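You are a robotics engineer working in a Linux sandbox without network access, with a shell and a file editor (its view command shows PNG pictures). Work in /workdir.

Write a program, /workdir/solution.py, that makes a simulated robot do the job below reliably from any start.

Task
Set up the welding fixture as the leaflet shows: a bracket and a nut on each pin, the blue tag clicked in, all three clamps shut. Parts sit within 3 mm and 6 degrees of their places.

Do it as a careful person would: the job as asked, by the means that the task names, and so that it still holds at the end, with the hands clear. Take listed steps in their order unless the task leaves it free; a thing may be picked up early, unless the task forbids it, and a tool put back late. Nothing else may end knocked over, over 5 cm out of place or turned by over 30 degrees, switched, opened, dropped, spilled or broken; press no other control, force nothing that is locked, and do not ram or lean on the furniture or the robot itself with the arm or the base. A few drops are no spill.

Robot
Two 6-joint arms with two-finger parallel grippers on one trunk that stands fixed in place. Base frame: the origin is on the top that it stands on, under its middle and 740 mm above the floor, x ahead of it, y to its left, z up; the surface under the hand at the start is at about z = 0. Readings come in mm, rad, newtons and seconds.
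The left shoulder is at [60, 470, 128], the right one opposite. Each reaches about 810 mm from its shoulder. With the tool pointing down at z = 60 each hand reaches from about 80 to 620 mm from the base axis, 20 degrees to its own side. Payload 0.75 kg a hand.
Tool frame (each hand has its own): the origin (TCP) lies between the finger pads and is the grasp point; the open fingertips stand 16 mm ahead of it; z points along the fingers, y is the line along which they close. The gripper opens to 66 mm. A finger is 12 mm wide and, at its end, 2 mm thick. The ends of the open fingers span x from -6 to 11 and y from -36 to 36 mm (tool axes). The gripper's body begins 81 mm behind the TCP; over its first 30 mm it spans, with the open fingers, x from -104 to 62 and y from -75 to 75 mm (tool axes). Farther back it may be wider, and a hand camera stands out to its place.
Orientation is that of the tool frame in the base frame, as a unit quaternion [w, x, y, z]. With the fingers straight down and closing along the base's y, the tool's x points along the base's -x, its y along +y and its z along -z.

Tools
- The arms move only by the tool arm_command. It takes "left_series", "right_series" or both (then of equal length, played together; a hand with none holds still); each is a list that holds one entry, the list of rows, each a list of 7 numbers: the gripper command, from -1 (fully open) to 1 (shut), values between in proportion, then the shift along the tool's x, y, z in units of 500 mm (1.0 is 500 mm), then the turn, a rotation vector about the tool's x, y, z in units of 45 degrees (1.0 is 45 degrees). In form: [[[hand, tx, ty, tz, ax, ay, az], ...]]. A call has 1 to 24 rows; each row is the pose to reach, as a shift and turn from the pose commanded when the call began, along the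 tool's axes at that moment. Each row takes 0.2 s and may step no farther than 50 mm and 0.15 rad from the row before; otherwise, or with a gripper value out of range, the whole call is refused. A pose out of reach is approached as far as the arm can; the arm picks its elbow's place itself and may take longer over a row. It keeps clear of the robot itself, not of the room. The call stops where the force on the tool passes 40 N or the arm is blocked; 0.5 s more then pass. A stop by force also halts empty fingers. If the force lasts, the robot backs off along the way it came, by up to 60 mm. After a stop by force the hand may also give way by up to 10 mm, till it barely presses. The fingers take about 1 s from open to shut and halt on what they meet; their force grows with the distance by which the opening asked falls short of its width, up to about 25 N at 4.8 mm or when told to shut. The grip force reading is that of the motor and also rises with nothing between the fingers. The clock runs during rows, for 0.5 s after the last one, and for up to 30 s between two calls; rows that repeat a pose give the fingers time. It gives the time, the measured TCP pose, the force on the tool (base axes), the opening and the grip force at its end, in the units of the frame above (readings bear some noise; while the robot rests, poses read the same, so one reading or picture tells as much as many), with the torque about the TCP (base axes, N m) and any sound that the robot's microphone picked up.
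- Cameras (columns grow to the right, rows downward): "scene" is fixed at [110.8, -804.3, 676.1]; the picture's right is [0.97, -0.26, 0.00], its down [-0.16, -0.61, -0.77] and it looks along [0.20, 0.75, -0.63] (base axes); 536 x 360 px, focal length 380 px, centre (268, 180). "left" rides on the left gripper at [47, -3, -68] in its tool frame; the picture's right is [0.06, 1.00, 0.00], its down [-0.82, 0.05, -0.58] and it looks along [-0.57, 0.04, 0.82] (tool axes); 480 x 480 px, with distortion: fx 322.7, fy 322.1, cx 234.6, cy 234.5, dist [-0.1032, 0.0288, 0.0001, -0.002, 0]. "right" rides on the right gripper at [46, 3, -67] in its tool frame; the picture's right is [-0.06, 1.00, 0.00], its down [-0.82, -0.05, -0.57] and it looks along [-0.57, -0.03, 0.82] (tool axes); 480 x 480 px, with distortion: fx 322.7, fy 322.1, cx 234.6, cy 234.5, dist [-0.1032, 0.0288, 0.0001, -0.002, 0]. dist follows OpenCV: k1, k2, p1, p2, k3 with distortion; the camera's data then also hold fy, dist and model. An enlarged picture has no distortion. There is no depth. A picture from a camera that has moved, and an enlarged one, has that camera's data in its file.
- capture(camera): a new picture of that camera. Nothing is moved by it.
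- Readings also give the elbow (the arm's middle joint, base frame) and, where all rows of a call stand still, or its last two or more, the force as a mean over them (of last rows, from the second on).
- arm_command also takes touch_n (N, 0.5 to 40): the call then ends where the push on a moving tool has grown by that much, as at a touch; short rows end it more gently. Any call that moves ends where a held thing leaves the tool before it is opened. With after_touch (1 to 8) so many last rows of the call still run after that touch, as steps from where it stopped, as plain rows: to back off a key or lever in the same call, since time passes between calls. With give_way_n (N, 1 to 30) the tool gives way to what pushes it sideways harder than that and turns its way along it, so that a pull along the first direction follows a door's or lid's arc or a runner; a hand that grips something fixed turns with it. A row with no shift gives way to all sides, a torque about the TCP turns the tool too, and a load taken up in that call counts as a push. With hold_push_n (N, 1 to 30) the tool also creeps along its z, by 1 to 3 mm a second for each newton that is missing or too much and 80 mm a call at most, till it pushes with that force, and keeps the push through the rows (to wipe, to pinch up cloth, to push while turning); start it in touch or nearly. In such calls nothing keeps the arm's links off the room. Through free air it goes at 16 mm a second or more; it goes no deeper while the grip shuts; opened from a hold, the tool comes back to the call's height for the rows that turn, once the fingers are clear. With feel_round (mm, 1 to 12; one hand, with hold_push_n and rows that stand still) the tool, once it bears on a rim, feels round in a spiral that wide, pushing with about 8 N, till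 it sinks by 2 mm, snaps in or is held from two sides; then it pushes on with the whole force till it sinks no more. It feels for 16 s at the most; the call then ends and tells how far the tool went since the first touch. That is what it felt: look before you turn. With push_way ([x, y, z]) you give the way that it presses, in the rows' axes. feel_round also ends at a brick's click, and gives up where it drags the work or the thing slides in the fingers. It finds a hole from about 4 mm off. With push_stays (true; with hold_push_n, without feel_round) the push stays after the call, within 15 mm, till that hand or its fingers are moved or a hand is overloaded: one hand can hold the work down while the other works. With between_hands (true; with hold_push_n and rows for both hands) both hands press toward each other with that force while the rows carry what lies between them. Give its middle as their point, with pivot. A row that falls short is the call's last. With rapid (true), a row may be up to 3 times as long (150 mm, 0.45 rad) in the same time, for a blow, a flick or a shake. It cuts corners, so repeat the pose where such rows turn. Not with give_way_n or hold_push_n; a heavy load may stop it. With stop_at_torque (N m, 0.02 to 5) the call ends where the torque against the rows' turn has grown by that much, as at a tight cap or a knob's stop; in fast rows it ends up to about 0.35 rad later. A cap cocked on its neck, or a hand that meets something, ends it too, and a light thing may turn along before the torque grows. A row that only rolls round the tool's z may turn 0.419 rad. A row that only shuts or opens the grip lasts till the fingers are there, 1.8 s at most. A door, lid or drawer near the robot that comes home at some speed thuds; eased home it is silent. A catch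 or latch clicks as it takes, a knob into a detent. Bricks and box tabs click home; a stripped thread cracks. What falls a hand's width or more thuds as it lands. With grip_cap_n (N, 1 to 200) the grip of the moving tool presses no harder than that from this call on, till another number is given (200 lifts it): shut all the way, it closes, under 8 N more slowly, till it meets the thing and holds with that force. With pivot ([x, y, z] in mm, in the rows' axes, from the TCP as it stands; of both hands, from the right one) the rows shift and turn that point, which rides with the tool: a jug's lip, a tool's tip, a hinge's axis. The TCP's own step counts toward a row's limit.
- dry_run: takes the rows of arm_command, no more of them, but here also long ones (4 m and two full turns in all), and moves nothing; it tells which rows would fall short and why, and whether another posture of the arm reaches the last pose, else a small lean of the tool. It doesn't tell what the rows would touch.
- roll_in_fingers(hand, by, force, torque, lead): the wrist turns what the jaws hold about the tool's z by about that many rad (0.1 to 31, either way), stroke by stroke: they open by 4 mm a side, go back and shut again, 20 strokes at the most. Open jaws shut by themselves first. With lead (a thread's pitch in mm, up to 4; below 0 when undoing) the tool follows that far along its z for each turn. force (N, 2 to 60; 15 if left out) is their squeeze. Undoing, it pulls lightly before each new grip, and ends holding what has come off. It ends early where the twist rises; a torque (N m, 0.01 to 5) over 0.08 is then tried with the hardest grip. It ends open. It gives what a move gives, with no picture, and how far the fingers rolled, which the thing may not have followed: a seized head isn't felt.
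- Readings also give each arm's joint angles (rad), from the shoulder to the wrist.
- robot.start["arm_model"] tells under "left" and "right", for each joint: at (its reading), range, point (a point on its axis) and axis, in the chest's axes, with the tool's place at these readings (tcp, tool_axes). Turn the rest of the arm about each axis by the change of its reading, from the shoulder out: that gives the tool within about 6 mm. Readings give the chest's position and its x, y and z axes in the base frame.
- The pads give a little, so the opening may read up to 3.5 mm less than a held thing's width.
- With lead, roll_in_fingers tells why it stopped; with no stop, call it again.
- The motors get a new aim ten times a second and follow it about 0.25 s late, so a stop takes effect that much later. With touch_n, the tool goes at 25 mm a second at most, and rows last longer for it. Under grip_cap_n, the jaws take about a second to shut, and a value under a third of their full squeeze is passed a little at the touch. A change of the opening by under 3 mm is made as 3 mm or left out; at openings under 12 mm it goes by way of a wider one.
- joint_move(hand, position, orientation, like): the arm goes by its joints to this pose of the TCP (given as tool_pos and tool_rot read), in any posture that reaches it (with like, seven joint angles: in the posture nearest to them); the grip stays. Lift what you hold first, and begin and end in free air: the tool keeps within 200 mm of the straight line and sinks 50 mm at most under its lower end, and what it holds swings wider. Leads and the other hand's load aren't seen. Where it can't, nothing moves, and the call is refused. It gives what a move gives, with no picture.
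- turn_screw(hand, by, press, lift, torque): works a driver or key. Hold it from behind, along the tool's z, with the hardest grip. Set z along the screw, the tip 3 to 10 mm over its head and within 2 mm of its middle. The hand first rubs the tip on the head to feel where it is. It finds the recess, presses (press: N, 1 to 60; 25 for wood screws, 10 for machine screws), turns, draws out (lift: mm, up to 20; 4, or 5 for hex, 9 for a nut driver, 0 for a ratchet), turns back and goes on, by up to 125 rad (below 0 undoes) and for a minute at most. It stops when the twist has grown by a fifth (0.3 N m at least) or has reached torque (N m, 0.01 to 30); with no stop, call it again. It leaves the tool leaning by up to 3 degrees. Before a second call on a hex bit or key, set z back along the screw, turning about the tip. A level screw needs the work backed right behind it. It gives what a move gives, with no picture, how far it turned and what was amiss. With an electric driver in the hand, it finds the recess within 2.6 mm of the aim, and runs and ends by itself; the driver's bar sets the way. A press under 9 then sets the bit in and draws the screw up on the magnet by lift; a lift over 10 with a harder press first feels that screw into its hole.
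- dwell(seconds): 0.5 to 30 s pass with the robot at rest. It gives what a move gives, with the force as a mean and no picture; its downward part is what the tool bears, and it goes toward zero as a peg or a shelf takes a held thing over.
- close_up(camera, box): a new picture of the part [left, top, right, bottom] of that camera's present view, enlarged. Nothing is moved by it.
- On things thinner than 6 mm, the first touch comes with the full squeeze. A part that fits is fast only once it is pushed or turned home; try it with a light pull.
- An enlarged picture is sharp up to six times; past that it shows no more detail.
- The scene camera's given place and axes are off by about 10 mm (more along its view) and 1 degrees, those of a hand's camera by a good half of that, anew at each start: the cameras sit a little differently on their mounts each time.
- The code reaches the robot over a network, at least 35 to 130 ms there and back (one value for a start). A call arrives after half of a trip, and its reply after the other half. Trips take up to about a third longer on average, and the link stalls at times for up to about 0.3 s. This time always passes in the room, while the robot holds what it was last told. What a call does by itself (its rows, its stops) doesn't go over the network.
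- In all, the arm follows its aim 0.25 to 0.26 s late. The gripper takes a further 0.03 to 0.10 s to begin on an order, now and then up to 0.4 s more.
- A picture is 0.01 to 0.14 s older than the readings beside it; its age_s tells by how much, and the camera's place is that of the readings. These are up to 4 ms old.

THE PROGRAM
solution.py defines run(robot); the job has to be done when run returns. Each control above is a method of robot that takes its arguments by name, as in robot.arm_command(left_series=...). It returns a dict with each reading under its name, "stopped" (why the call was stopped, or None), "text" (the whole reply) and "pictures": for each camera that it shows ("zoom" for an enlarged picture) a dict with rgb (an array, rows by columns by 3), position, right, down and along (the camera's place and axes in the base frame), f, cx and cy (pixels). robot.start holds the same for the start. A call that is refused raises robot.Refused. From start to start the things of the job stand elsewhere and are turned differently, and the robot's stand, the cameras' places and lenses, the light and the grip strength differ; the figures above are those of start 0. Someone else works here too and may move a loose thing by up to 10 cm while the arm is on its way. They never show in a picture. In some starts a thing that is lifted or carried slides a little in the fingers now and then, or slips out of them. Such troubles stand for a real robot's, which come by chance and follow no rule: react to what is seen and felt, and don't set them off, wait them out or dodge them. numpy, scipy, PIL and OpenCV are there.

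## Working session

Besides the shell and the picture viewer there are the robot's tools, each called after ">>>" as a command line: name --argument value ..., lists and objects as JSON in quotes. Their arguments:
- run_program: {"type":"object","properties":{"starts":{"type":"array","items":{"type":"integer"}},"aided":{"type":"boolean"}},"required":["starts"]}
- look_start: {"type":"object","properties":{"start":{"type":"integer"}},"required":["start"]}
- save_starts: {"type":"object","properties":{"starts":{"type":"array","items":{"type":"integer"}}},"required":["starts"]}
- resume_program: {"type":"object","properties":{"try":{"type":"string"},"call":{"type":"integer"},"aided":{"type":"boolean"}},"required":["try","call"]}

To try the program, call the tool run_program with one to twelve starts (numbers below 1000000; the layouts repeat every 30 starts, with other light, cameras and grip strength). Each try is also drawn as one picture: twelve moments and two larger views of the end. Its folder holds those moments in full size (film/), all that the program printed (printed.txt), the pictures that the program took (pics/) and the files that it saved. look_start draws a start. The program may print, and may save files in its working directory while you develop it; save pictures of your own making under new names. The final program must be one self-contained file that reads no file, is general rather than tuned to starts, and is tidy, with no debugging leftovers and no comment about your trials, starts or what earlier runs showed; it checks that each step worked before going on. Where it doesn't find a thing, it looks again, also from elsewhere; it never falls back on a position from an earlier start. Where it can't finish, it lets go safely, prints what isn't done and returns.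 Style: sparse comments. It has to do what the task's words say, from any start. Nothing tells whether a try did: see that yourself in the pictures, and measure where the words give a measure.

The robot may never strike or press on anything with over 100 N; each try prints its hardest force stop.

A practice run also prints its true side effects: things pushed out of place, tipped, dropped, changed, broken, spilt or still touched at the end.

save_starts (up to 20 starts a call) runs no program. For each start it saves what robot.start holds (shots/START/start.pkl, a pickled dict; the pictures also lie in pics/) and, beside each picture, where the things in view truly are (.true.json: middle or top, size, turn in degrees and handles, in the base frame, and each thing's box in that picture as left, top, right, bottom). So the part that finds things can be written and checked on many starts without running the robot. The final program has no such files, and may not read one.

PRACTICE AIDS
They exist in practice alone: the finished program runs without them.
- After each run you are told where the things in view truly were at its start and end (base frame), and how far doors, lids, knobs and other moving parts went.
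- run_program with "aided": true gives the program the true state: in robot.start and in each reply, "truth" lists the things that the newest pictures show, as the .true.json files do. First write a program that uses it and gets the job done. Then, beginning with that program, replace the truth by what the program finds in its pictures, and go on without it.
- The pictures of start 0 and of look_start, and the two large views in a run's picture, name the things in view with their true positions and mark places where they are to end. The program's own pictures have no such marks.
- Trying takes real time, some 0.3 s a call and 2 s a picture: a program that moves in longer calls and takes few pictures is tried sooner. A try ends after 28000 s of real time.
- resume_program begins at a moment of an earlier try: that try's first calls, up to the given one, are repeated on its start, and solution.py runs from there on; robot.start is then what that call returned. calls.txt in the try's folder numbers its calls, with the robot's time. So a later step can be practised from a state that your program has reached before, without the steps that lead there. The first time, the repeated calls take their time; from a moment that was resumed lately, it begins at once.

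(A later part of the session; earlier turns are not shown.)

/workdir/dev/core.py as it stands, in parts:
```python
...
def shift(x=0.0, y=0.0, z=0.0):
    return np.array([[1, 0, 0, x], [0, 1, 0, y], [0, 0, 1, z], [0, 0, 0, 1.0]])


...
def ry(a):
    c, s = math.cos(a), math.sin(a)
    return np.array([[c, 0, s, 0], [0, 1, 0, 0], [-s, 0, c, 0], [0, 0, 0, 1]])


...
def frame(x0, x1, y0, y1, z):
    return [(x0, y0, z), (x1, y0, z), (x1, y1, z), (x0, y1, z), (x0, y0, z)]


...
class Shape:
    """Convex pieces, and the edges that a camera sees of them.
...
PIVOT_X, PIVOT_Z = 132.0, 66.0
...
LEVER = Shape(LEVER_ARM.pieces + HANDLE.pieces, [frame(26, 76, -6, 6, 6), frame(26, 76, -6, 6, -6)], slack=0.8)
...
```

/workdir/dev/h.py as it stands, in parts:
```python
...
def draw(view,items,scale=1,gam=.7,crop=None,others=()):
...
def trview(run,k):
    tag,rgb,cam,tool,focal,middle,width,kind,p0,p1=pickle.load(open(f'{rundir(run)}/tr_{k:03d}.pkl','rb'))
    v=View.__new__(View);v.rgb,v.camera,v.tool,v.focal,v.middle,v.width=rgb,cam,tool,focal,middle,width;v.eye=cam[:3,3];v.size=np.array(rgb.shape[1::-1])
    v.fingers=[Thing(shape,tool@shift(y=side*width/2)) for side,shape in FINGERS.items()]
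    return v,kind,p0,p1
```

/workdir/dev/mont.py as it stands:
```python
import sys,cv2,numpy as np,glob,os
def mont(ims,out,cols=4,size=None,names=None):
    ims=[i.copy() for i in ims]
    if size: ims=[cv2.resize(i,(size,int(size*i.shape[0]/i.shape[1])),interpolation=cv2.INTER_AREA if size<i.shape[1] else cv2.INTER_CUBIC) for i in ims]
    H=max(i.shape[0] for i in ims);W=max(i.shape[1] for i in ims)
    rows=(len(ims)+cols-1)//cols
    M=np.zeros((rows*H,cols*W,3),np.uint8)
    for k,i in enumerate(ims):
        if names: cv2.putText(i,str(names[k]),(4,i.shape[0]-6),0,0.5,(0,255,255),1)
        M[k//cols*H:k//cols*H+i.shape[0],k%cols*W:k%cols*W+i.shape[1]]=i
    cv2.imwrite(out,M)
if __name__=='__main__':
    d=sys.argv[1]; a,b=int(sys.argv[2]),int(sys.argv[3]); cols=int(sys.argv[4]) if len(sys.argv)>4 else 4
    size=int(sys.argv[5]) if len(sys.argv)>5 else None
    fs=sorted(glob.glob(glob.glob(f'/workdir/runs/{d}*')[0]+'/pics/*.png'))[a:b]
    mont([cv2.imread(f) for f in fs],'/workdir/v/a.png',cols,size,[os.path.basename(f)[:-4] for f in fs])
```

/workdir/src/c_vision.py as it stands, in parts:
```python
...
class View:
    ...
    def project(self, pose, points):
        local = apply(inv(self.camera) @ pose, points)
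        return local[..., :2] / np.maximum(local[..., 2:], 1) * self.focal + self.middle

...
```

>>> run_program --starts '[1,3,4,5,7,8]'

```text
start 1: the program ran to its end; ended at 1163 s after 726 calls; force stops 1, the hardest at 40 N; side effects: fix clamp0 is still touched; picture: runs/040_start1/film.png
truly, at the start (base frame, mm): copper electrode middle [376.0, -459.0, 15.0], turned 162.0 degrees; black locating pin middle [324.0, -368.0, 31.0], turned -106.0 degrees; white rest block middle [507.0, -566.0, 21.0], turned 132.0 degrees; bracket blank middle [242.0, 133.0, 17.0], turned -8.0 degrees; weld nut middle [334.0, -333.0, 24.0], turned -106.0 degrees; copper electrode middle [121.0, -268.0, 15.0], turned -176.0 degrees; black locating pin middle [382.0, -385.0, 31.0], turned -106.0 degrees; white rest block middle [118.0, -331.0, 21.0], turned 146.0 degrees; bracket blank middle [224.0, 264.0, 17.0], turned 152.0 degrees; weld nut middle [392.0, -350.0, 24.0], turned -106.0 degrees; copper electrode middle [219.0, -482.0, 15.0], turned 7.0 degrees; black locating pin middle [439.0, -401.0, 31.0], turned -106.0 degrees; white rest block middle [523.0, -446.0, 21.0], turned 86.0 degrees; bracket blank middle [433.0, 204.0, 17.0], turned 70.0 degrees; weld nut middle [449.0, -367.0, 24.0], turned -106.0 degrees; blue data tag middle [524.0, -309.0, 13.0], turned -138.0 degrees
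truly, at the end (base frame, mm): black locating pin middle [296.0, 0.0, 35.0], turned -75.0 degrees; white rest block middle [370.0, -199.0, 29.0], turned -90.0 degrees; bracket blank middle [310.0, -200.0, 55.0], turned 180.0 degrees; weld nut middle [296.0, 1.0, 45.0], turned -90.0 degrees; copper electrode middle [295.0, 1.0, 23.0], turned 166.0 degrees; white rest block middle [370.0, 0.0, 29.0], turned -90.0 degrees; bracket blank middle [310.0, -1.0, 55.0], turned 180.0 degrees; black locating pin middle [296.0, -199.0, 35.0], turned -74.0 degrees; white rest block middle [370.0, -99.0, 29.0], turned -90.0 degrees; bracket blank middle [310.0, -99.0, 55.0], turned 180.0 degrees; weld nut middle [297.0, -199.0, 45.0], turned -90.0 degrees; blue data tag middle [233.0, -150.0, 21.0], turned -91.0 degrees; left red clamp middle [436.0, 0.0, 94.0], turned to 43.7 degrees (shut 0.0, open 90.0); middle red clamp middle [414.0, -100.0, 93.0], turned to 0.0 degrees (shut 0.0, open 90.0); right red clamp middle [414.0, -200.0, 93.0], turned to -0.0 degrees (shut 0.0, open 90.0); leaflet middle [663.0, -125.0, 133.0], turned -90.0 degrees
truly, parts that move: middle red clamp turns from 0 (shut) to 90 (open) degrees: 90 at the start, -0 to 90 on the way, 0 at the end; right red clamp turns from 0 (shut) to 90 (open) degrees: 90 at the start, -0 to 90 on the way, -0 at the end; left red clamp turns from 0 (shut) to 90 (open) degrees: 90 at the start, 43.6 to 90 on the way, 43.7 at the end
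203 trouble: the electrode is not where it was
467 trouble: stopped in row 5 (left hand): the held thing left the tool; the commanded pose is now the measured one
665 trouble: stopped in row 8 (right hand): the force on the tool changed by as much as was asked; the commanded pose now lies on the row's line, as far along as the tool got
673 trouble: stopped in row 1 (right hand): the force on the tool changed by as much as was asked; the commanded pose now lies on the row's line, as far along as the tool got
681 trouble: a clamp's handle is not in the fingers
688 trouble: a clamp's handle is not in the fingers
695 trouble: a clamp's handle is not in the fingers
702 trouble: a clamp's handle is not in the fingers
709 trouble: a clamp's handle is not in the fingers
716 trouble: stopped in row 1 (right hand): the force on the tool changed by as much as was asked; the commanded pose now lies on the row's line, as far along as the tool got
724 trouble: a clamp's handle is not in the fingers
724 Giving up: a clamp's handle is not in the fingers
725 trouble: stopped in row 5 (right hand): the force on the tool passed its limit at 40 N (the readings are from after the stop); the commanded pose is now the measured one
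726 trouble: stopped in row 7 (right hand): the arm was blocked (hand on something outside); the commanded pose is now the measured one
726 Not done: a clamp is not shut

start 3: the program ran to its end; ended at 916 s after 505 calls; force stops 2, the hardest at 40 N; side effects: fix clamp2 is still touched; picture: runs/040_start3/film.png
truly, at the start (base frame, mm): copper electrode middle [293.0, -446.0, 15.0], turned -43.0 degrees; black locating pin middle [236.0, -151.0, 31.0], turned -95.0 degrees; white rest block middle [255.0, -299.0, 21.0], turned -41.0 degrees; bracket blank middle [131.0, 185.0, 17.0], turned -86.0 degrees; weld nut middle [239.0, -115.0, 24.0], turned -95.0 degrees; copper electrode middle [77.0, -199.0, 15.0], turned -126.0 degrees; black locating pin middle [296.0, -156.0, 31.0], turned -95.0 degrees; white rest block middle [512.0, -191.0, 21.0], turned 151.0 degrees; bracket blank middle [280.0, 382.0, 17.0], turned -78.0 degrees; weld nut middle [299.0, -120.0, 24.0], turned -95.0 degrees; copper electrode middle [146.0, -167.0, 15.0], turned -171.0 degrees; black locating pin middle [356.0, -161.0, 31.0], turned -95.0 degrees; white rest block middle [189.0, -289.0, 21.0], turned 89.0 degrees; bracket blank middle [410.0, 427.0, 17.0], turned 69.0 degrees; weld nut middle [359.0, -125.0, 24.0], turned -95.0 degrees; blue data tag middle [169.0, 17.0, 13.0], turned 168.0 degrees
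truly, at the end (base frame, mm): copper electrode middle [295.0, 1.0, 23.0], turned 16.0 degrees; black locating pin middle [236.0, -151.0, 31.0], turned -95.0 degrees; white rest block middle [370.0, 2.0, 34.0], turned -90.0 degrees; bracket blank middle [308.0, -1.0, 58.0], turned 179.0 degrees; weld nut middle [239.0, -115.0, 24.0], turned -95.0 degrees; copper electrode middle [295.0, 101.0, 23.0], turned -112.0 degrees; black locating pin middle [295.0, 101.0, 35.0], turned -92.0 degrees; white rest block middle [371.0, 200.0, 29.0], turned 90.0 degrees; bracket blank middle [310.0, 101.0, 55.0], turned 179.0 degrees; weld nut middle [296.0, 100.0, 45.0], turned -31.0 degrees; copper electrode middle [146.0, -167.0, 15.0], turned -171.0 degrees; black locating pin middle [295.0, 1.0, 35.0], turned -75.0 degrees; white rest block middle [370.0, 100.0, 29.0], turned -90.0 degrees; bracket blank middle [410.0, 427.0, 17.0], turned 69.0 degrees; weld nut middle [295.0, 2.0, 47.0], turned -90.0 degrees; blue data tag middle [233.0, 50.0, 21.0], turned 171.0 degrees
truly, parts that move: left red clamp turns from 0 (shut) to 90 (open) degrees: 90 at the start, 90 to 90 on the way, 90 at the end; right red clamp turns from 0 (shut) to 90 (open) degrees: 90 at the start, 90 to 90 on the way, 90 at the end; middle red clamp turns from 0 (shut) to 90 (open) degrees: 90 at the start, 90 to 90 on the way, 90 at the end
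94 trouble: the tag is not where it was
105 trouble: stopped in row 4 (right hand): the force on the tool changed by as much as was asked; the commanded pose now lies on the row's line, as far along as the tool got
162 trouble: the electrode is not where it was
177 trouble: stopped in row 4 (left hand): the force on the tool changed by as much as was asked; the commanded pose now lies on the row's line, as far along as the tool got
186 trouble: stopped in row 2 (left hand): the force on the tool changed by as much as was asked; the commanded pose now lies on the row's line, as far along as the tool got
189 trouble: SKIP electrode
445 trouble: a clamp's handle is not in the fingers
452 trouble: a clamp's handle is not in the fingers
459 trouble: a clamp's handle is not in the fingers
466 trouble: a clamp's handle is not in the fingers
473 trouble: a clamp's handle is not in the fingers
479 trouble: stopped in row 7 (right hand): the force on the tool changed by as much as was asked; the commanded pose now lies on the row's line, as far along as the tool got
487 trouble: stopped in row 1 (right hand): the force on the tool changed by as much as was asked; the commanded pose now lies on the row's line, as far along as the tool got
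495 trouble: stopped in row 4 (right hand): the force on the tool changed by as much as was asked; the commanded pose now lies on the row's line, as far along as the tool got
503 trouble: a clamp's handle is not in the fingers
503 Giving up: a clamp's handle is not in the fingers
504 trouble: stopped in row 4 (right hand): the force on the tool passed its limit at 40 N (the readings are from after the stop); the commanded pose is now the measured one
505 trouble: stopped in row 4 (right hand): the force on the tool passed its limit at 40 N (the readings are from after the stop); the commanded pose is now the measured one
505 Not done: a clamp is not shut; a clamp is not shut; a clamp is not shut

start 4: the program ran to its end; ended at 1126 s after 638 calls; force stops 0; side effects: none; picture: runs/040_start4/film.png
truly, at the start (base frame, mm): copper electrode middle [426.0, -249.0, 15.0], turned 136.0 degrees; black locating pin middle [243.0, -284.0, 31.0], turned -79.0 degrees; white rest block middle [118.0, -176.0, 21.0], turned -34.0 degrees; bracket blank middle [205.0, 322.0, 17.0], turned 107.0 degrees; weld nut middle [236.0, -249.0, 24.0], turned -79.0 degrees; copper electrode middle [440.0, -382.0, 15.0], turned -118.0 degrees; black locating pin middle [302.0, -272.0, 31.0], turned -79.0 degrees; white rest block middle [495.0, -267.0, 21.0], turned 81.0 degrees; bracket blank middle [362.0, 307.0, 17.0], turned -80.0 degrees; weld nut middle [295.0, -237.0, 24.0], turned -79.0 degrees; copper electrode middle [297.0, -387.0, 15.0], turned -120.0 degrees; black locating pin middle [361.0, -261.0, 31.0], turned -79.0 degrees; white rest block middle [184.0, -360.0, 21.0], turned -155.0 degrees; bracket blank middle [506.0, 347.0, 17.0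], turned -136.0 degrees; weld nut middle [354.0, -225.0, 24.0], turned -79.0 degrees; blue data tag middle [315.0, -494.0, 13.0], turned -30.0 degrees
truly, at the end (base frame, mm): copper electrode middle [295.0, 100.0, 23.0], turned 166.0 degrees; black locating pin middle [295.0, -99.0, 35.0], turned -62.0 degrees; white rest block middle [370.0, 100.0, 29.0], turned 90.0 degrees; bracket blank middle [309.0, 1.0, 55.0], turned 180.0 degrees; weld nut middle [296.0, -98.0, 45.0], turned -90.0 degrees; white rest block middle [370.0, 0.0, 29.0], turned -91.0 degrees; bracket blank middle [310.0, -98.0, 55.0], turned 179.0 degrees; weld nut middle [295.0, 2.0, 45.0], turned -91.0 degrees; black locating pin middle [295.0, 99.0, 35.0], turned -40.0 degrees; white rest block middle [370.0, -100.0, 29.0], turned 90.0 degrees; bracket blank middle [309.0, 99.0, 55.0], turned -178.0 degrees; weld nut middle [294.0, 99.0, 45.0], turned -149.0 degrees; blue data tag middle [233.0, -50.0, 21.0], turned 46.0 degrees; pin and nut holder middle [297.0, -255.0, 13.0], turned -79.0 degrees; right red clamp middle [414.0, -100.0, 93.0], turned to -0.0 degrees (shut 0.0, open 90.0); left red clamp middle [454.0, 100.0, 79.0], turned to 90.0 degrees (shut 0.0, open 90.0)
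truly, parts that move: middle red clamp turns from 0 (shut) to 90 (open) degrees: 90 at the start, 90 to 90 on the way, 90 at the end; right red clamp turns from 0 (shut) to 90 (open) degrees: 90 at the start, -0 to 90 on the way, -0 at the end; left red clamp turns from 0 (shut) to 90 (open) degrees: 90 at the start, 90 to 90 on the way, 90 at the end
131 trouble: the electrode is not where it was
421 trouble: stopped in row 6 (right hand): the held thing left the tool; the commanded pose is now the measured one
572 trouble: a clamp's handle is not in the fingers
580 trouble: stopped in row 1 (right hand): the force on the tool changed by as much as was asked; the commanded pose now lies on the row's line, as far along as the tool got
588 trouble: stopped in row 4 (right hand): the force on the tool changed by as much as was asked; the commanded pose now lies on the row's line, as far along as the tool got
596 trouble: stopped in row 1 (right hand): the force on the tool changed by as much as was asked; the commanded pose now lies on the row's line, as far along as the tool got
603 trouble: stopped in row 5 (right hand): the force on the tool changed by as much as was asked; the commanded pose now lies on the row's line, as far along as the tool got
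611 trouble: stopped in row 1 (right hand): the force on the tool changed by as much as was asked; the commanded pose now lies on the row's line, as far along as the tool got
619 trouble: stopped in row 4 (right hand): the force on the tool changed by as much as was asked; the commanded pose now lies on the row's line, as far along as the tool got
626 trouble: stopped in row 9 (right hand): the force on the tool changed by as much as was asked; the commanded pose now lies on the row's line, as far along as the tool got
634 trouble: stopped in row 4 (right hand): the force on the tool changed by as much as was asked; the commanded pose now lies on the row's line, as far along as the tool got
634 Giving up: stopped in row 4 (right hand): the force on the tool changed by as much as was asked; the commanded pose now lies on the row's line, as far along as the tool got
638 Not done: a clamp is not shut; a clamp is not shut

start 5: the program ran to its end; ended at 1070 s after 630 calls; force stops 0; side effects: none; picture: runs/040_start5/film.png
truly, at the start (base frame, mm): copper electrode middle [386.0, -501.0, 15.0], turned 102.0 degrees; black locating pin middle [288.0, -268.0, 31.0], turned -102.0 degrees; white rest block middle [271.0, -512.0, 21.0], turned 20.0 degrees; bracket blank middle [102.0, 247.0, 17.0], turned -72.0 degrees; weld nut middle [295.0, -232.0, 24.0], turned -102.0 degrees; copper electrode middle [144.0, -44.0, 15.0], turned -9.0 degrees; black locating pin middle [346.0, -280.0, 31.0], turned -102.0 degrees; white rest block middle [105.0, -332.0, 21.0], turned 81.0 degrees; bracket blank middle [273.0, 303.0, 17.0], turned 64.0 degrees; weld nut middle [354.0, -245.0, 24.0], turned -102.0 degrees; copper electrode middle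 [196.0, -200.0, 15.0], turned 66.0 degrees; black locating pin middle [405.0, -292.0, 31.0], turned -102.0 degrees; white rest block middle [173.0, -283.0, 21.0], turned -111.0 degrees; bracket blank middle [525.0, 294.0, 17.0], turned -3.0 degrees; weld nut middle [413.0, -257.0, 24.0], turned -102.0 degrees; pin and nut holder middle [350.0, -262.0, 13.0], turned -102.0 degrees
truly, at the end (base frame, mm): black locating pin middle [296.0, 100.0, 35.0], turned -74.0 degrees; white rest block middle [370.0, -100.0, 29.0], turned -90.0 degrees; bracket blank middle [311.0, -101.0, 55.0], turned 180.0 degrees; copper electrode middle [296.0, 100.0, 23.0], turned -9.0 degrees; black locating pin middle [296.0, 0.0, 35.0], turned -76.0 degrees; white rest block middle [370.0, 0.0, 29.0], turned -90.0 degrees; bracket blank middle [311.0, 100.0, 55.0], turned 180.0 degrees; black locating pin middle [296.0, -100.0, 35.0], turned -80.0 degrees; white rest block middle [370.0, 100.0, 29.0], turned 90.0 degrees; bracket blank middle [311.0, 1.0, 55.0], turned 180.0 degrees; weld nut middle [297.0, -100.0, 45.0], turned -89.0 degrees; blue data tag middle [233.0, -50.0, 21.0], turned 155.0 degrees; pin and nut holder middle [348.0, -264.0, 13.0], turned -102.0 degrees; right red clamp middle [414.0, -100.0, 93.0], turned to -0.0 degrees (shut 0.0, open 90.0); left red clamp middle [454.0, 100.0, 79.0], turned to 90.0 degrees (shut 0.0, open 90.0)
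truly, parts that move: right red clamp turns from 0 (shut) to 90 (open) degrees: 90 at the start, -0 to 90 on the way, -0 at the end; left red clamp turns from 0 (shut) to 90 (open) degrees: 90 at the start, 90 to 90 on the way, 90 at the end; middle red clamp turns from 0 (shut) to 90 (open) degrees: 90 at the start, 90 to 90 on the way, 90 at the end
563 trouble: stopped in row 1 (right hand): the force on the tool changed by as much as was asked; the commanded pose now lies on the row's line, as far along as the tool got
571 trouble: a clamp's handle is not in the fingers
578 trouble: stopped in row 1 (right hand): the force on the tool changed by as much as was asked; the commanded pose now lies on the row's line, as far along as the tool got
586 trouble: stopped in row 4 (right hand): the force on the tool changed by as much as was asked; the commanded pose now lies on the row's line, as far along as the tool got
594 trouble: stopped in row 1 (right hand): the force on the tool changed by as much as was asked; the commanded pose now lies on the row's line, as far along as the tool got
602 trouble: stopped in row 1 (right hand): the force on the tool changed by as much as was asked; the commanded pose now lies on the row's line, as far along as the tool got
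610 trouble: stopped in row 1 (right hand): the force on the tool changed by as much as was asked; the commanded pose now lies on the row's line, as far along as the tool got
618 trouble: stopped in row 4 (right hand): the force on the tool changed by as much as was asked; the commanded pose now lies on the row's line, as far along as the tool got
626 trouble: stopped in row 1 (right hand): the force on the tool changed by as much as was asked; the commanded pose now lies on the row's line, as far along as the tool got
626 Giving up: stopped in row 1 (right hand): the force on the tool changed by as much as was asked; the commanded pose now lies on the row's line, as far along as the tool got
630 Not done: a clamp is not shut; a clamp is not shut

start 7: the program ran to its end; ended at 1045 s after 663 calls; force stops 1, the hardest at 40 N; side effects: fix clamp2 is still touched; picture: runs/040_start7/film.png
truly, at the start (base frame, mm): copper electrode middle [401.0, -255.0, 15.0], turned -88.0 degrees; black locating pin middle [245.0, -148.0, 31.0], turned -90.0 degrees; white rest block middle [171.0, -195.0, 21.0], turned -62.0 degrees; bracket blank middle [325.0, 385.0, 17.0], turned -117.0 degrees; weld nut middle [245.0, -112.0, 24.0], turned -90.0 degrees; copper electrode middle [168.0, -32.0, 15.0], turned -150.0 degrees; black locating pin middle [305.0, -148.0, 31.0], turned -90.0 degrees; white rest block middle [207.0, -321.0, 21.0], turned -71.0 degrees; bracket blank middle [136.0, 214.0, 17.0], turned -83.0 degrees; weld nut middle [305.0, -112.0, 24.0], turned -90.0 degrees; copper electrode middle [556.0, -162.0, 15.0], turned 3.0 degrees; black locating pin middle [365.0, -148.0, 31.0], turned -90.0 degrees; white rest block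 middle [452.0, -174.0, 21.0], turned -81.0 degrees; bracket blank middle [475.0, 419.0, 17.0], turned -84.0 degrees; weld nut middle [365.0, -112.0, 24.0], turned -90.0 degrees; blue data tag middle [401.0, -362.0, 13.0], turned 37.0 degrees
truly, at the end (base frame, mm): black locating pin middle [294.0, 0.0, 35.0], turned -75.0 degrees; white rest block middle [370.0, 100.0, 29.0], turned 90.0 degrees; bracket blank middle [309.0, 100.0, 55.0], turned 179.0 degrees; weld nut middle [294.0, 0.0, 45.0], turned -90.0 degrees; white rest block middle [370.0, 0.0, 29.0], turned 90.0 degrees; bracket blank middle [309.0, 0.0, 55.0], turned 180.0 degrees; weld nut middle [305.0, -112.0, 24.0], turned -90.0 degrees; white rest block middle [370.0, 200.0, 29.0], turned 90.0 degrees; bracket blank middle [310.0, 200.0, 55.0], turned 179.0 degrees; weld nut middle [296.0, 198.0, 45.0], turned -30.0 degrees; blue data tag middle [233.0, 50.0, 21.0], turned 83.0 degrees; right red clamp middle [430.0, 0.0, 95.0], turned to 32.0 degrees (shut 0.0, open 90.0); middle red clamp middle [454.0, 100.0, 79.0], turned to 90.0 degrees (shut 0.0, open 90.0); left red clamp middle [454.0, 200.0, 79.0], turned to 90.0 degrees (shut 0.0, open 90.0); pin and nut holder middle [305.0, -130.0, 13.0], turned -90.0 degrees; leaflet middle [645.0, 152.0, 133.0], turned -86.0 degrees
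truly, parts that move: right red clamp turns from 0 (shut) to 90 (open) degrees: 90 at the start, 31.3 to 90 on the way, 32 at the end; middle red clamp turns from 0 (shut) to 90 (open) degrees: 90 at the start, 90 to 90 on the way, 90 at the end; left red clamp turns from 0 (shut) to 90 (open) degrees: 90 at the start, 90 to 90 on the way, 90 at the end
120 trouble: the electrode is not where it was
185 trouble: stopped in row 4 (left hand): the force on the tool changed by as much as was asked; the commanded pose now lies on the row's line, as far along as the tool got
196 trouble: the pin is hard to see
550 trouble: stopped in row 4 (left hand): the force on the tool changed by as much as was asked; the commanded pose now lies on the row's line, as far along as the tool got
561 trouble: stopped in row 1 (left hand): the force on the tool changed by as much as was asked; the commanded pose now lies on the row's line, as far along as the tool got
571 trouble: stopped in row 3 (left hand): the force on the tool changed by as much as was asked; the commanded pose now lies on the row's line, as far along as the tool got
574 trouble: SKIP nut
601 trouble: a clamp's handle is not in the fingers
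608 trouble: a clamp's handle is not in the fingers
615 trouble: a clamp's handle is not in the fingers
622 trouble: a clamp's handle is not in the fingers
629 trouble: a clamp's handle is not in the fingers
636 trouble: stopped in row 4 (right hand): the force on the tool changed by as much as was asked; the commanded pose now lies on the row's line, as far along as the tool got
644 trouble: stopped in row 4 (right hand): the force on the tool changed by as much as was asked; the commanded pose now lies on the row's line, as far along as the tool got
652 trouble: stopped in row 4 (right hand): the force on the tool changed by as much as was asked; the commanded pose now lies on the row's line, as far along as the tool got
661 trouble: a clamp's handle is not in the fingers
661 Giving up: a clamp's handle is not in the fingers
663 trouble: stopped in row 3 (right hand): the force on the tool passed its limit at 40 N (the readings are from after the stop); the commanded pose is now the measured one
663 Not done: a clamp is not shut; a clamp is not shut; a clamp is not shut

start 8: the program ran to its end; ended at 296 s after 121 calls; force stops 0; side effects: none; picture: runs/040_start8/film.png
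truly, at the start (base frame, mm): copper electrode middle [396.0, -497.0, 15.0], turned 94.0 degrees; black locating pin middle [209.0, -343.0, 31.0], turned -98.0 degrees; white rest block middle [269.0, -447.0, 21.0], turned -147.0 degrees; bracket blank middle [225.0, 308.0, 17.0], turned -176.0 degrees; weld nut middle [215.0, -307.0, 24.0], turned -98.0 degrees; copper electrode middle [104.0, -222.0, 15.0], turned -36.0 degrees; black locating pin middle [269.0, -351.0, 31.0], turned -98.0 degrees; white rest block middle [566.0, -338.0, 21.0], turned 15.0 degrees; bracket blank middle [390.0, 141.0, 17.0], turned 21.0 degrees; weld nut middle [274.0, -316.0, 24.0], turned -98.0 degrees; copper electrode middle [128.0, -150.0, 15.0], turned 177.0 degrees; black locating pin middle [328.0, -360.0, 31.0], turned -98.0 degrees; white rest block middle [434.0, -348.0, 21.0], turned 36.0 degrees; bracket blank middle [107.0, 1.0, 17.0], turned 101.0 degrees; weld nut middle [333.0, -324.0, 24.0], turned -98.0 degrees; blue data tag middle [123.0, -312.0, 13.0], turned 32.0 degrees
truly, at the end (base frame, mm): copper electrode middle [396.0, -497.0, 15.0], turned 94.0 degrees; black locating pin middle [209.0, -343.0, 31.0], turned -98.0 degrees; white rest block middle [269.0, -447.0, 21.0], turned -147.0 degrees; bracket blank middle [225.0, 308.0, 17.0], turned -176.0 degrees; weld nut middle [215.0, -307.0, 24.0], turned -98.0 degrees; copper electrode middle [104.0, -222.0, 15.0], turned -36.0 degrees; black locating pin middle [269.0, -351.0, 31.0], turned -98.0 degrees; white rest block middle [566.0, -338.0, 21.0], turned 15.0 degrees; bracket blank middle [390.0, 141.0, 17.0], turned 21.0 degrees; weld nut middle [274.0, -316.0, 24.0], turned -98.0 degrees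; copper electrode middle [128.0, -150.0, 15.0], turned 177.0 degrees; black locating pin middle [328.0, -360.0, 31.0], turned -98.0 degrees; white rest block middle [434.0, -348.0, 21.0], turned 36.0 degrees; bracket blank middle [107.0, 1.0, 17.0], turned 101.0 degrees; weld nut middle [333.0, -324.0, 24.0], turned -98.0 degrees; blue data tag middle [123.0, -312.0, 13.0], turned 32.0 degrees
truly, parts that move: middle red clamp turns from 0 (shut) to 90 (open) degrees: 90 at the start, 90 to 90 on the way, 90 at the end; right red clamp turns from 0 (shut) to 90 (open) degrees: 90 at the start, 90 to 90 on the way, 90 at the end; left red clamp turns from 0 (shut) to 90 (open) degrees: 90 at the start, 90 to 90 on the way, 90 at the end
119 Giving up: stopped in row 10 (left hand): the arm was blocked (hand on something outside); the commanded pose is now the measured one
121 Not done: a tag is not in its place; a electrode is not in its place; a electrode is not in its place; a electrode is not in its place; a pin is not in its place; a pin is not in its place; a pin is not in its place; a block is not in its place; a block is not in its place; a block is not in its place; a bracket is not in its place; a bracket is not in its place; a bracket is not in its place; a nut is not in its place; a nut is not in its place; a nut is not in its place; a clamp is not shut; a clamp is not shut; a clamp is not shut
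```

```bash
cat /tmp/mon.txt | head -20; cd /workdir/runs; for s in 1 3 4 5 7; do echo == $s; grep -v ckpt 040_start$s/trace.txt | awk '/shut/{f=1} f' | grep -v -E "swing [1-7]" | head -22 | cut -c1-130; done
```

```text
04:31:26 0 325 0.08
04:33:27 18 774 0.15
04:35:27 18 829 0.60
04:37:27 18 799 0.41
04:39:27 15 767 0.21
04:41:27 15 766 0.23
04:43:27 15 774 0.35
04:45:27 15 785 0.35
04:47:27 15 776 0.20
04:49:27 12 704 0.37
04:51:27 12 718 0.19
04:53:27 6 547 0.04
04:55:27 0 387 0.10
== 1
625 shut right [0.0 0.0 -1.0] 0.026236439770155825 0.026284592593560564
630   grip 17.8
638   swing 80.0 78.60345842024675 64.82629529382298 -0.6831208263970915 [12.0 7.4 3.6] 17.8 [] None
639   swing 90.0 84.48312218698797 64.62328710833567 -0.7681334648421793 [18.8 10.5 3.5] 17.6 ['heard: click'] None
644   lever 91.0 0.8367346938775511
644 #147 lever  r [0.0 0.0 0.0 0.0 -1.0 0.0] 0 0.00 None x1.0
644 shut right [0.2 0.0 -1.0] 0.10816453039069729 0.024671947830775236
648   grip 17.6
656   swing 80.0 77.5246630407472 65.3975491863937 -0.7138404335823125 [12.7 12.2 3.5] 17.6 [] None
657   swing 90.0 83.7304583111244 65.22879671021387 -0.6617812181890319 [21.2 17.9 2.7] 17.6 ['heard: click'] None
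662   lever 90.0 0.8877551020408163
662 #148 lever  r [0.0 0.0 0.0 0.0 0.0 0.0] 0 0.00 None x1.0
662 shut right [0.2 0.3 -0.9] 0.3895594547578846 0.43340436923688036
665 trouble: stopped in row 8 (right hand): the force on the tool changed by as much as was asked; the commanded pose now lies on 
668 shut right [0.2 0.3 -0.9] 0.3895594547578846 0.43340436923688036
673 trouble: stopped in row 1 (right hand): the force on the tool changed by as much as was asked; the commanded pose now lies on 
676 shut right [0.2 0.3 -0.9] 0.3895594547578846 0.43340436923688036
681   grip 19.4
681 trouble: a clamp's handle is not in the fingers
684 shut right [0.2 0.3 -0.9] 0.3895594547578846 0.43340436923688036
688   grip 19.4
688 trouble: a clamp's handle is not in the fingers
== 3
440 shut right [0.2 0.3 -0.9] 0.39204406632433736 0.4271295655425201
445   grip 19.5
445 trouble: a clamp's handle is not in the fingers
448 shut right [0.2 0.3 -0.9] 0.39204406632433736 0.4271295655425201
452   grip 19.5
452 trouble: a clamp's handle is not in the fingers
455 shut right [0.2 0.3 -0.9] 0.39204406632433736 0.4271295655425201
459   grip 19.2
459 trouble: a clamp's handle is not in the fingers
462 shut right [0.2 0.3 -0.9] 0.39204406632433736 0.4271295655425201
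466   grip 19.5
466 trouble: a clamp's handle is not in the fingers
469 shut right [0.2 0.3 -0.9] 0.39204406632433736 0.4271295655425201
473   grip 19.5
473 trouble: a clamp's handle is not in the fingers
476 shut right [0.2 0.3 -0.9] 0.39204406632433736 0.4271295655425201
479 trouble: stopped in row 7 (right hand): the force on the tool changed by as much as was asked; the commanded pose now lies on 
482 shut right [0.2 0.3 -0.9] 0.39204406632433736 0.4271295655425201
487 trouble: stopped in row 1 (right hand): the force on the tool changed by as much as was asked; the commanded pose now lies on 
490 shut right [0.2 0.3 -0.9] 0.39204406632433736 0.4271295655425201
495 trouble: stopped in row 4 (right hand): the force on the tool changed by as much as was asked; the commanded pose now lies on 
498 shut right [0.2 0.3 -0.9] 0.39204406632433736 0.4271295655425201
== 4
549 shut right [0.2 0.0 -1.0] 0.10670487896638234 0.02587235023312008
554   grip 17.8
562   swing 80.0 77.90359154834088 66.74454657450622 -0.7990396653019523 [14.2 11.1 2.5] 17.8 [] None
563   swing 90.0 86.53579374804484 66.87588314988066 -0.7939582201890016 [16.8 13.9 4.1] 17.8 ['heard: click'] None
568   lever 90.0 0.8979591836734694
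568 #141 lever  r [0.0 0.0 0.0 0.0 0.0 0.0] 0 0.00 None x1.0
568 shut right [0.2 0.3 -0.9] 0.39188456967572893 0.4290622751106476
572   grip 19.3
572 trouble: a clamp's handle is not in the fingers
575 shut right [0.2 0.3 -0.9] 0.39188456967572893 0.4290622751106476
580 trouble: stopped in row 1 (right hand): the force on the tool changed by as much as was asked; the commanded pose now lies on 
583 shut right [0.2 0.3 -0.9] 0.39188456967572893 0.4290622751106476
588 trouble: stopped in row 4 (right hand): the force on the tool changed by as much as was asked; the commanded pose now lies on 
591 shut right [0.2 0.3 -0.9] 0.39188456967572893 0.4290622751106476
596 trouble: stopped in row 1 (right hand): the force on the tool changed by as much as was asked; the commanded pose now lies on 
599 shut right [0.2 0.3 -0.9] 0.39188456967572893 0.4290622751106476
603 trouble: stopped in row 5 (right hand): the force on the tool changed by as much as was asked; the commanded pose now lies on 
606 shut right [0.2 0.3 -0.9] 0.39188456967572893 0.4290622751106476
611 trouble: stopped in row 1 (right hand): the force on the tool changed by as much as was asked; the commanded pose now lies on 
614 shut right [0.2 0.3 -0.9] 0.39188456967572893 0.4290622751106476
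619 trouble: stopped in row 4 (right hand): the force on the tool changed by as much as was asked; the commanded pose now lies on 
622 shut right [0.2 0.3 -0.9] 0.39188456967572893 0.4290622751106476
== 5
540 shut right [0.2 0.0 -1.0] 0.1087902976075811 0.03371998594880782
545   grip 17.6
553   swing 80.0 79.79418000536802 66.65953419654927 -0.7076854972165274 [12.1 11.8 4.2] 17.6 [] None
554   swing 90.0 84.87615848931149 66.21176765747616 -0.6460462807285043 [21.6 19.7 3.9] 17.6 ['heard: click'] None
559   lever 92.0 0.8974358974358975
559 #134 lever  r [0.0 0.0 0.0 0.0 -2.0 0.0] 0 0.00 None x1.0
559 shut right [0.2 0.3 -0.9] 0.4340165280150064 0.4600037926198336
563 trouble: stopped in row 1 (right hand): the force on the tool changed by as much as was asked; the commanded pose now lies on 
566 shut right [0.2 0.3 -0.9] 0.4340165280150064 0.4600037926198336
571   grip 19.2
571 trouble: a clamp's handle is not in the fingers
574 shut right [0.2 0.3 -0.9] 0.4340165280150064 0.4600037926198336
578 trouble: stopped in row 1 (right hand): the force on the tool changed by as much as was asked; the commanded pose now lies on 
581 shut right [0.2 0.3 -0.9] 0.4340165280150064 0.4600037926198336
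586 trouble: stopped in row 4 (right hand): the force on the tool changed by as much as was asked; the commanded pose now lies on 
589 shut right [0.2 0.3 -0.9] 0.4340165280150064 0.4600037926198336
594 trouble: stopped in row 1 (right hand): the force on the tool changed by as much as was asked; the commanded pose now lies on 
597 shut right [0.2 0.3 -0.9] 0.4340165280150064 0.4600037926198336
602 trouble: stopped in row 1 (right hand): the force on the tool changed by as much as was asked; the commanded pose now lies on 
605 shut right [0.2 0.3 -0.9] 0.4340165280150064 0.4600037926198336
610 trouble: stopped in row 1 (right hand): the force on the tool changed by as much as was asked; the commanded pose now lies on 
613 shut right [0.2 0.3 -0.9] 0.4340165280150064 0.4600037926198336
== 7
596 shut right [0.2 0.3 -0.9] 0.3881306142562546 0.43363901259088966
601   grip 19.4
601 trouble: a clamp's handle is not in the fingers
604 shut right [0.2 0.3 -0.9] 0.3881306142562546 0.43363901259088966
608   grip 19.4
608 trouble: a clamp's handle is not in the fingers
611 shut right [0.2 0.3 -0.9] 0.3881306142562546 0.43363901259088966
615   grip 19.7
615 trouble: a clamp's handle is not in the fingers
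618 shut right [0.2 0.3 -0.9] 0.3881306142562546 0.43363901259088966
622   grip 19.7
622 trouble: a clamp's handle is not in the fingers
625 shut right [0.2 0.3 -0.9] 0.3881306142562546 0.43363901259088966
629   grip 19.4
629 trouble: a clamp's handle is not in the fingers
632 shut right [0.2 0.3 -0.9] 0.3881306142562546 0.43363901259088966
636 trouble: stopped in row 4 (right hand): the force on the tool changed by as much as was asked; the commanded pose now lies on 
639 shut right [0.2 0.3 -0.9] 0.3881306142562546 0.43363901259088966
644 trouble: stopped in row 4 (right hand): the force on the tool changed by as much as was asked; the commanded pose now lies on 
647 shut right [0.2 0.3 -0.9] 0.3881306142562546 0.43363901259088966
652 trouble: stopped in row 4 (right hand): the force on the tool changed by as much as was asked; the commanded pose now lies on 
655 shut right [0.2 0.3 -0.9] 0.3881306142562546 0.43363901259088966
```

View /workdir/runs/040_start1/film.png

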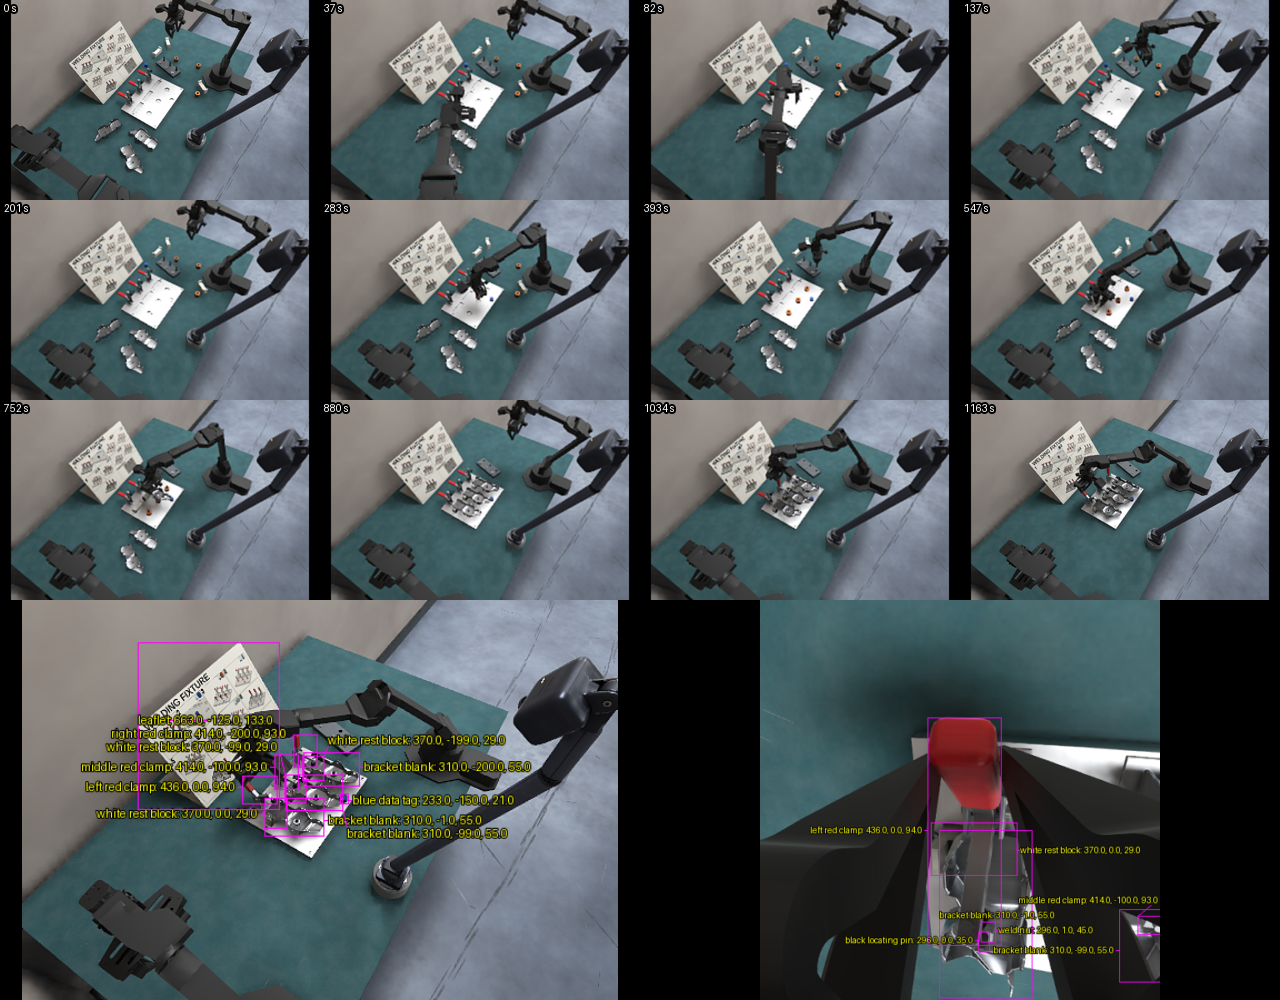

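```bash
cd /workdir/dev; grep -h "#.* lever" ../runs/040_start[145]/trace.txt | cut -c1-60; cat > r5.py <<'EOF'
from h import *
ims=[]
H=Shape(LEVER.pieces,[frame(26,76,-9,9,6.5),frame(26,76,-9,9,-6.5)],step=1.5)
for s,k in ((1,147),(1,148),(4,141),(5,134)):
    v,kind,p0,p1=trview(f'040_start{s}',k)
    for y,ang in ((p0[1,3],np.pi/2),(p0[1,3]+100,0)):
        pose=shift(PIVOT_X,y,PIVOT_Z)@ry(-ang)
        ims.append(draw(v,[(H,pose,(0,255,0))],2,crop=(v.project(pose,(45,0,0)),100)))
mont(ims,'/workdir/v/a.png',4,400)
EOF
OMP_NUM_THREADS=1 python3 r5.py
```

```text
644 #147 lever  r [0.0 0.0 0.0 0.0 -1.0 0.0] 0 0.00 None x1.
662 #148 lever  r [0.0 0.0 0.0 0.0 0.0 0.0] 0 0.00 None x1.0
568 #141 lever  r [0.0 0.0 0.0 0.0 0.0 0.0] 0 0.00 None x1.0
559 #134 lever  r [0.0 0.0 0.0 0.0 -2.0 0.0] 0 0.00 None x1.
```

View /workdir/v/a.png

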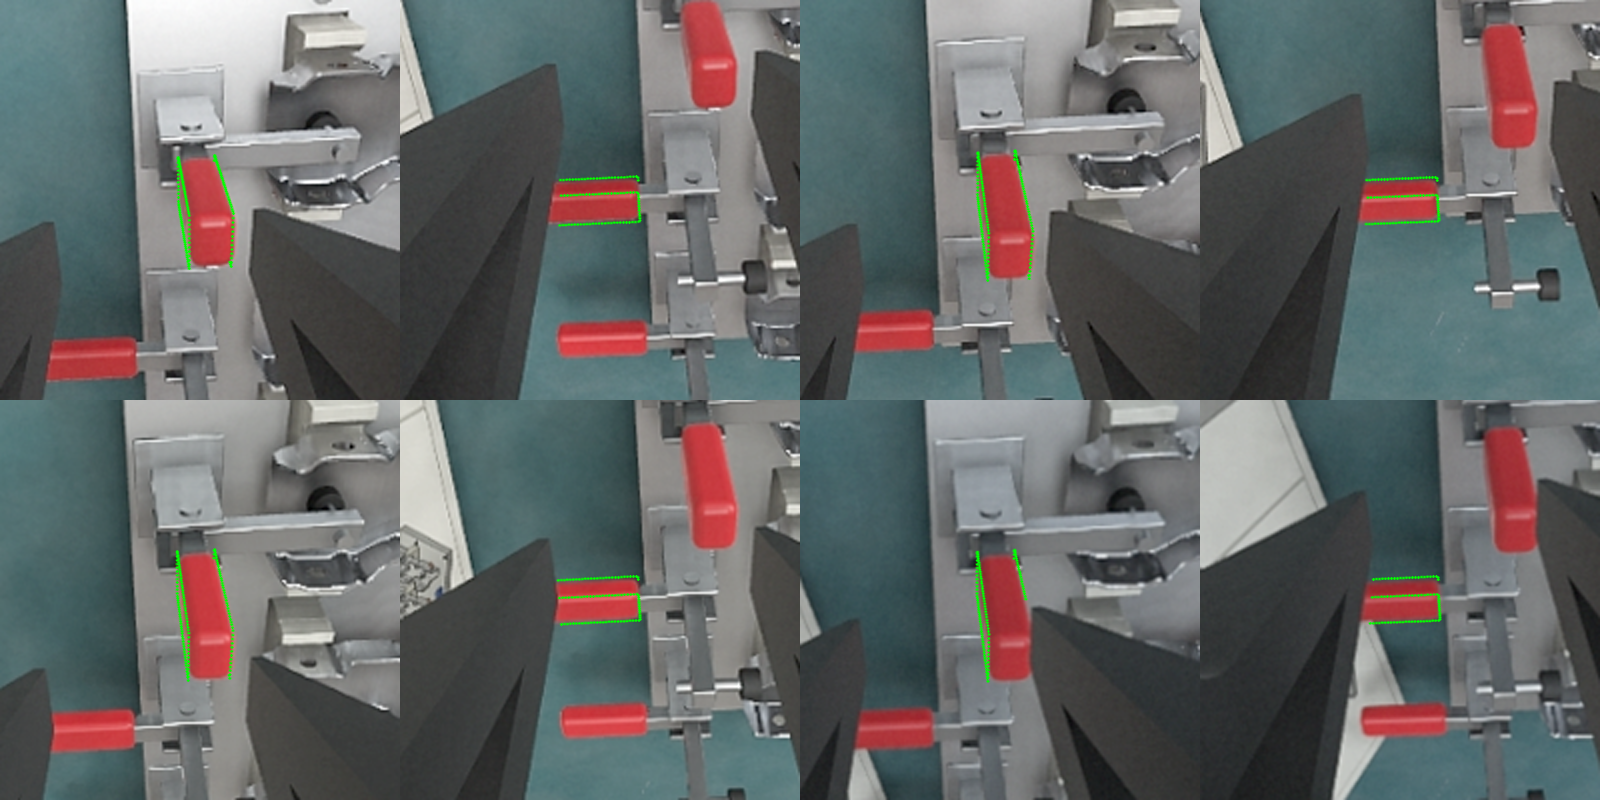

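```bash
cd /workdir/runs; t(){ grep -v ckpt 040_start$1/trace.txt | awk -v a=$2 -v b=$3 '$1>=a && $1<=b' | cut -c1-135; echo; }; t 1 198 215; t 1 460 490; t 3 88 112; t 3 158 190; t 4 128 142; t 4 414 440
```

```text
200 move electrode right True 0.45 9
203 #30 take electrode r [0.6 0.9 0.8 0.0 -0.0 -0.0] 153 1.00 0.39 x2.8
203 trouble: the electrode is not where it was
208 #31 search r ['electrode']
210 #32 search r []

461 #91 take bracket l [1.1 0.4 0.1 0.0 0.0 -0.4] 229 0.81 0.97 x1.3
463 #92 take bracket l [-0.1 -0.0 0.0 0.0 0.0 0.1] 227 0.84 0.97 x1.2
465   grip bracket [0.2 -0.4 -0.4 -0.2 0.2 -0.1] 56.2
467 trouble: stopped in row 5 (left hand): the held thing left the tool; the commanded pose is now the measured one
471 #93 search l []
471 move bracket left False 1.27 0
473 #94 take bracket l [1.1 -0.2 0.0 -0.0 -0.0 -0.5] 230 0.85 0.98 x1.3
475 #95 take bracket l [0.3 0.1 0.2 -0.0 0.0 0.0] 227 0.87 0.97 x1.2
477   grip bracket [1.0 0.7 -0.1 0.2 0.0 -0.1] 56.4
481 #96 load bracket l [0.2 -0.2 -0.0 -0.0 0.9 -0.3] 209 0.74 0.98 x1.0
482   over [0.0 0.2 7.7]
483   down [-0.2 -0.3 0.3] [-0.3 -0.7 7.5]
487 #97 take bracket l [1.0 -0.0 0.2 -0.0 0.0 0.1] 225 0.78 1.00 x1.4
487 move bracket right True 0.02 0
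490 #98 take bracket r [-0.7 -0.8 -0.3 0.0 -0.0 1.1] 194 0.81 1.00 x1.3

88 #6 search r ['electrode']
90 #7 search r []
92 stock 0.41 0.84
92 move tag right True 0.05 0
94 #8 take tag r [-0.0 -2.0 -0.0 -0.0 -0.0 -0.0] 104 0.07 0.00 x3.2
94 trouble: the tag is not where it was
99 #9 search r []
99 move tag right True 0.04 0
101 #10 take tag r [-0.1 0.5 0.9 0.0 0.0 0.0] 104 0.98 1.00 x3.2
103 #11 take tag r [0.1 0.1 0.3 0.0 0.0 -0.0] 104 0.98 1.00 x3.3
105 trouble: stopped in row 4 (right hand): the force on the tool changed by as much as was asked; the commanded pose now lies on the r
108 move tag right True 0.04 0
111 #12 take tag r [-0.2 -0.1 0.0 0.0 0.0 0.0] 104 1.00 1.00 x3.5

158 #25 take electrode r [0.9 0.1 0.4 0.0 -0.0 -0.0] 179 0.98 0.98 x3.7
158 move electrode left True 0.84 24
162 #26 take electrode l [-0.2 -0.6 1.2 -0.0 0.0 -0.0] 168 0.97 0.34 x3.5
162 trouble: the electrode is not where it was
169 #27 search r []
169 move electrode left True 0.84 24
173 #28 take electrode l [-0.6 -0.3 1.3 0.0 -0.0 -0.0] 168 0.98 0.98 x3.4
175 #29 take electrode l [0.3 -0.0 0.3 -0.0 0.0 -0.0] 165 0.97 0.98 x3.6
177 trouble: stopped in row 4 (left hand): the force on the tool changed by as much as was asked; the commanded pose now lies on the ro
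180 move electrode left True 0.85 24
183 #30 take electrode l [-0.1 0.1 0.1 -0.0 0.0 0.0] 164 0.97 0.98 x4.0
185 #31 take electrode l [-0.0 0.0 -0.2 -0.0 0.0 0.0] 163 0.99 0.97 x3.0
186 trouble: stopped in row 2 (left hand): the force on the tool changed by as much as was asked; the commanded pose now lies on the ro
189 trouble: SKIP electrode
189 move electrode right True 0.45 17

128 move electrode right True 0.07 0
131 #17 take electrode r [-0.0 0.0 0.0 0.0 0.0 0.0] 220 0.00 0.00 x2.7
131 trouble: the electrode is not where it was
136 #18 search r []
136 move electrode right True 0.07 0
138 #19 take electrode r [1.0 0.1 1.7 -0.0 0.0 0.0] 220 0.93 0.75 x2.7
140 #20 take electrode r [-0.2 -0.2 0.2 -0.0 0.0 0.0] 220 0.93 0.75 x2.8
142   grip electrode [-0.0 0.4 0.2 0.1 0.1 -0.2] 29.4

415 #93 take bracket r [-2.0 -0.2 0.5 -0.0 0.0 0.4] 193 0.91 1.00 x1.0
417 #94 take bracket r [0.1 -0.1 0.2 -0.0 0.0 0.0] 192 0.92 1.00 x1.0
419   grip bracket [0.6 -0.4 0.6 0.1 -0.1 0.1] 56.3
421 trouble: stopped in row 6 (right hand): the held thing left the tool; the commanded pose is now the measured one
425 #95 search r []
425 move bracket left True 0.02 0
428 #96 take bracket l [-0.8 0.7 -0.6 -0.0 -0.0 2.1] 195 0.85 0.99 x1.3
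430 #97 take bracket l [0.1 0.2 -0.1 0.0 -0.0 0.1] 193 0.85 0.98 x1.2
432   grip bracket [0.7 -0.1 -0.1 -0.1 0.1 -0.2] 56.1
435 #98 load bracket l [-0.1 -0.6 1.5 -0.0 0.0 -0.8] 188 0.86 1.00 x1.0
435 #99 under pin l [0.0 0.0 0.0 0.0 0.0 0.0] 0 0.00 1.00 x1.0
437 #100 load bracket l [0.3 -0.1 0.0 0.0 -0.2 -0.4] 188 0.86 1.00 x1.0
437 #101 under pin l [0.0 0.0 0.0 0.0 0.0 0.0] 0 0.00 1.00 x1.0
437   over [0.2 -2.1 29.7]
438   press 5 [0.0 0.0] [-0.4 -0.4 -5.4] [2.8 -3.6 1.4]
439   press 12 [0.2 0.2] [0.1 -1.2 -10.2] [1.8 -2.9 1.4]
440   down [-0.3 -0.5 0.6] [3.4 -6.1 10.9]
```

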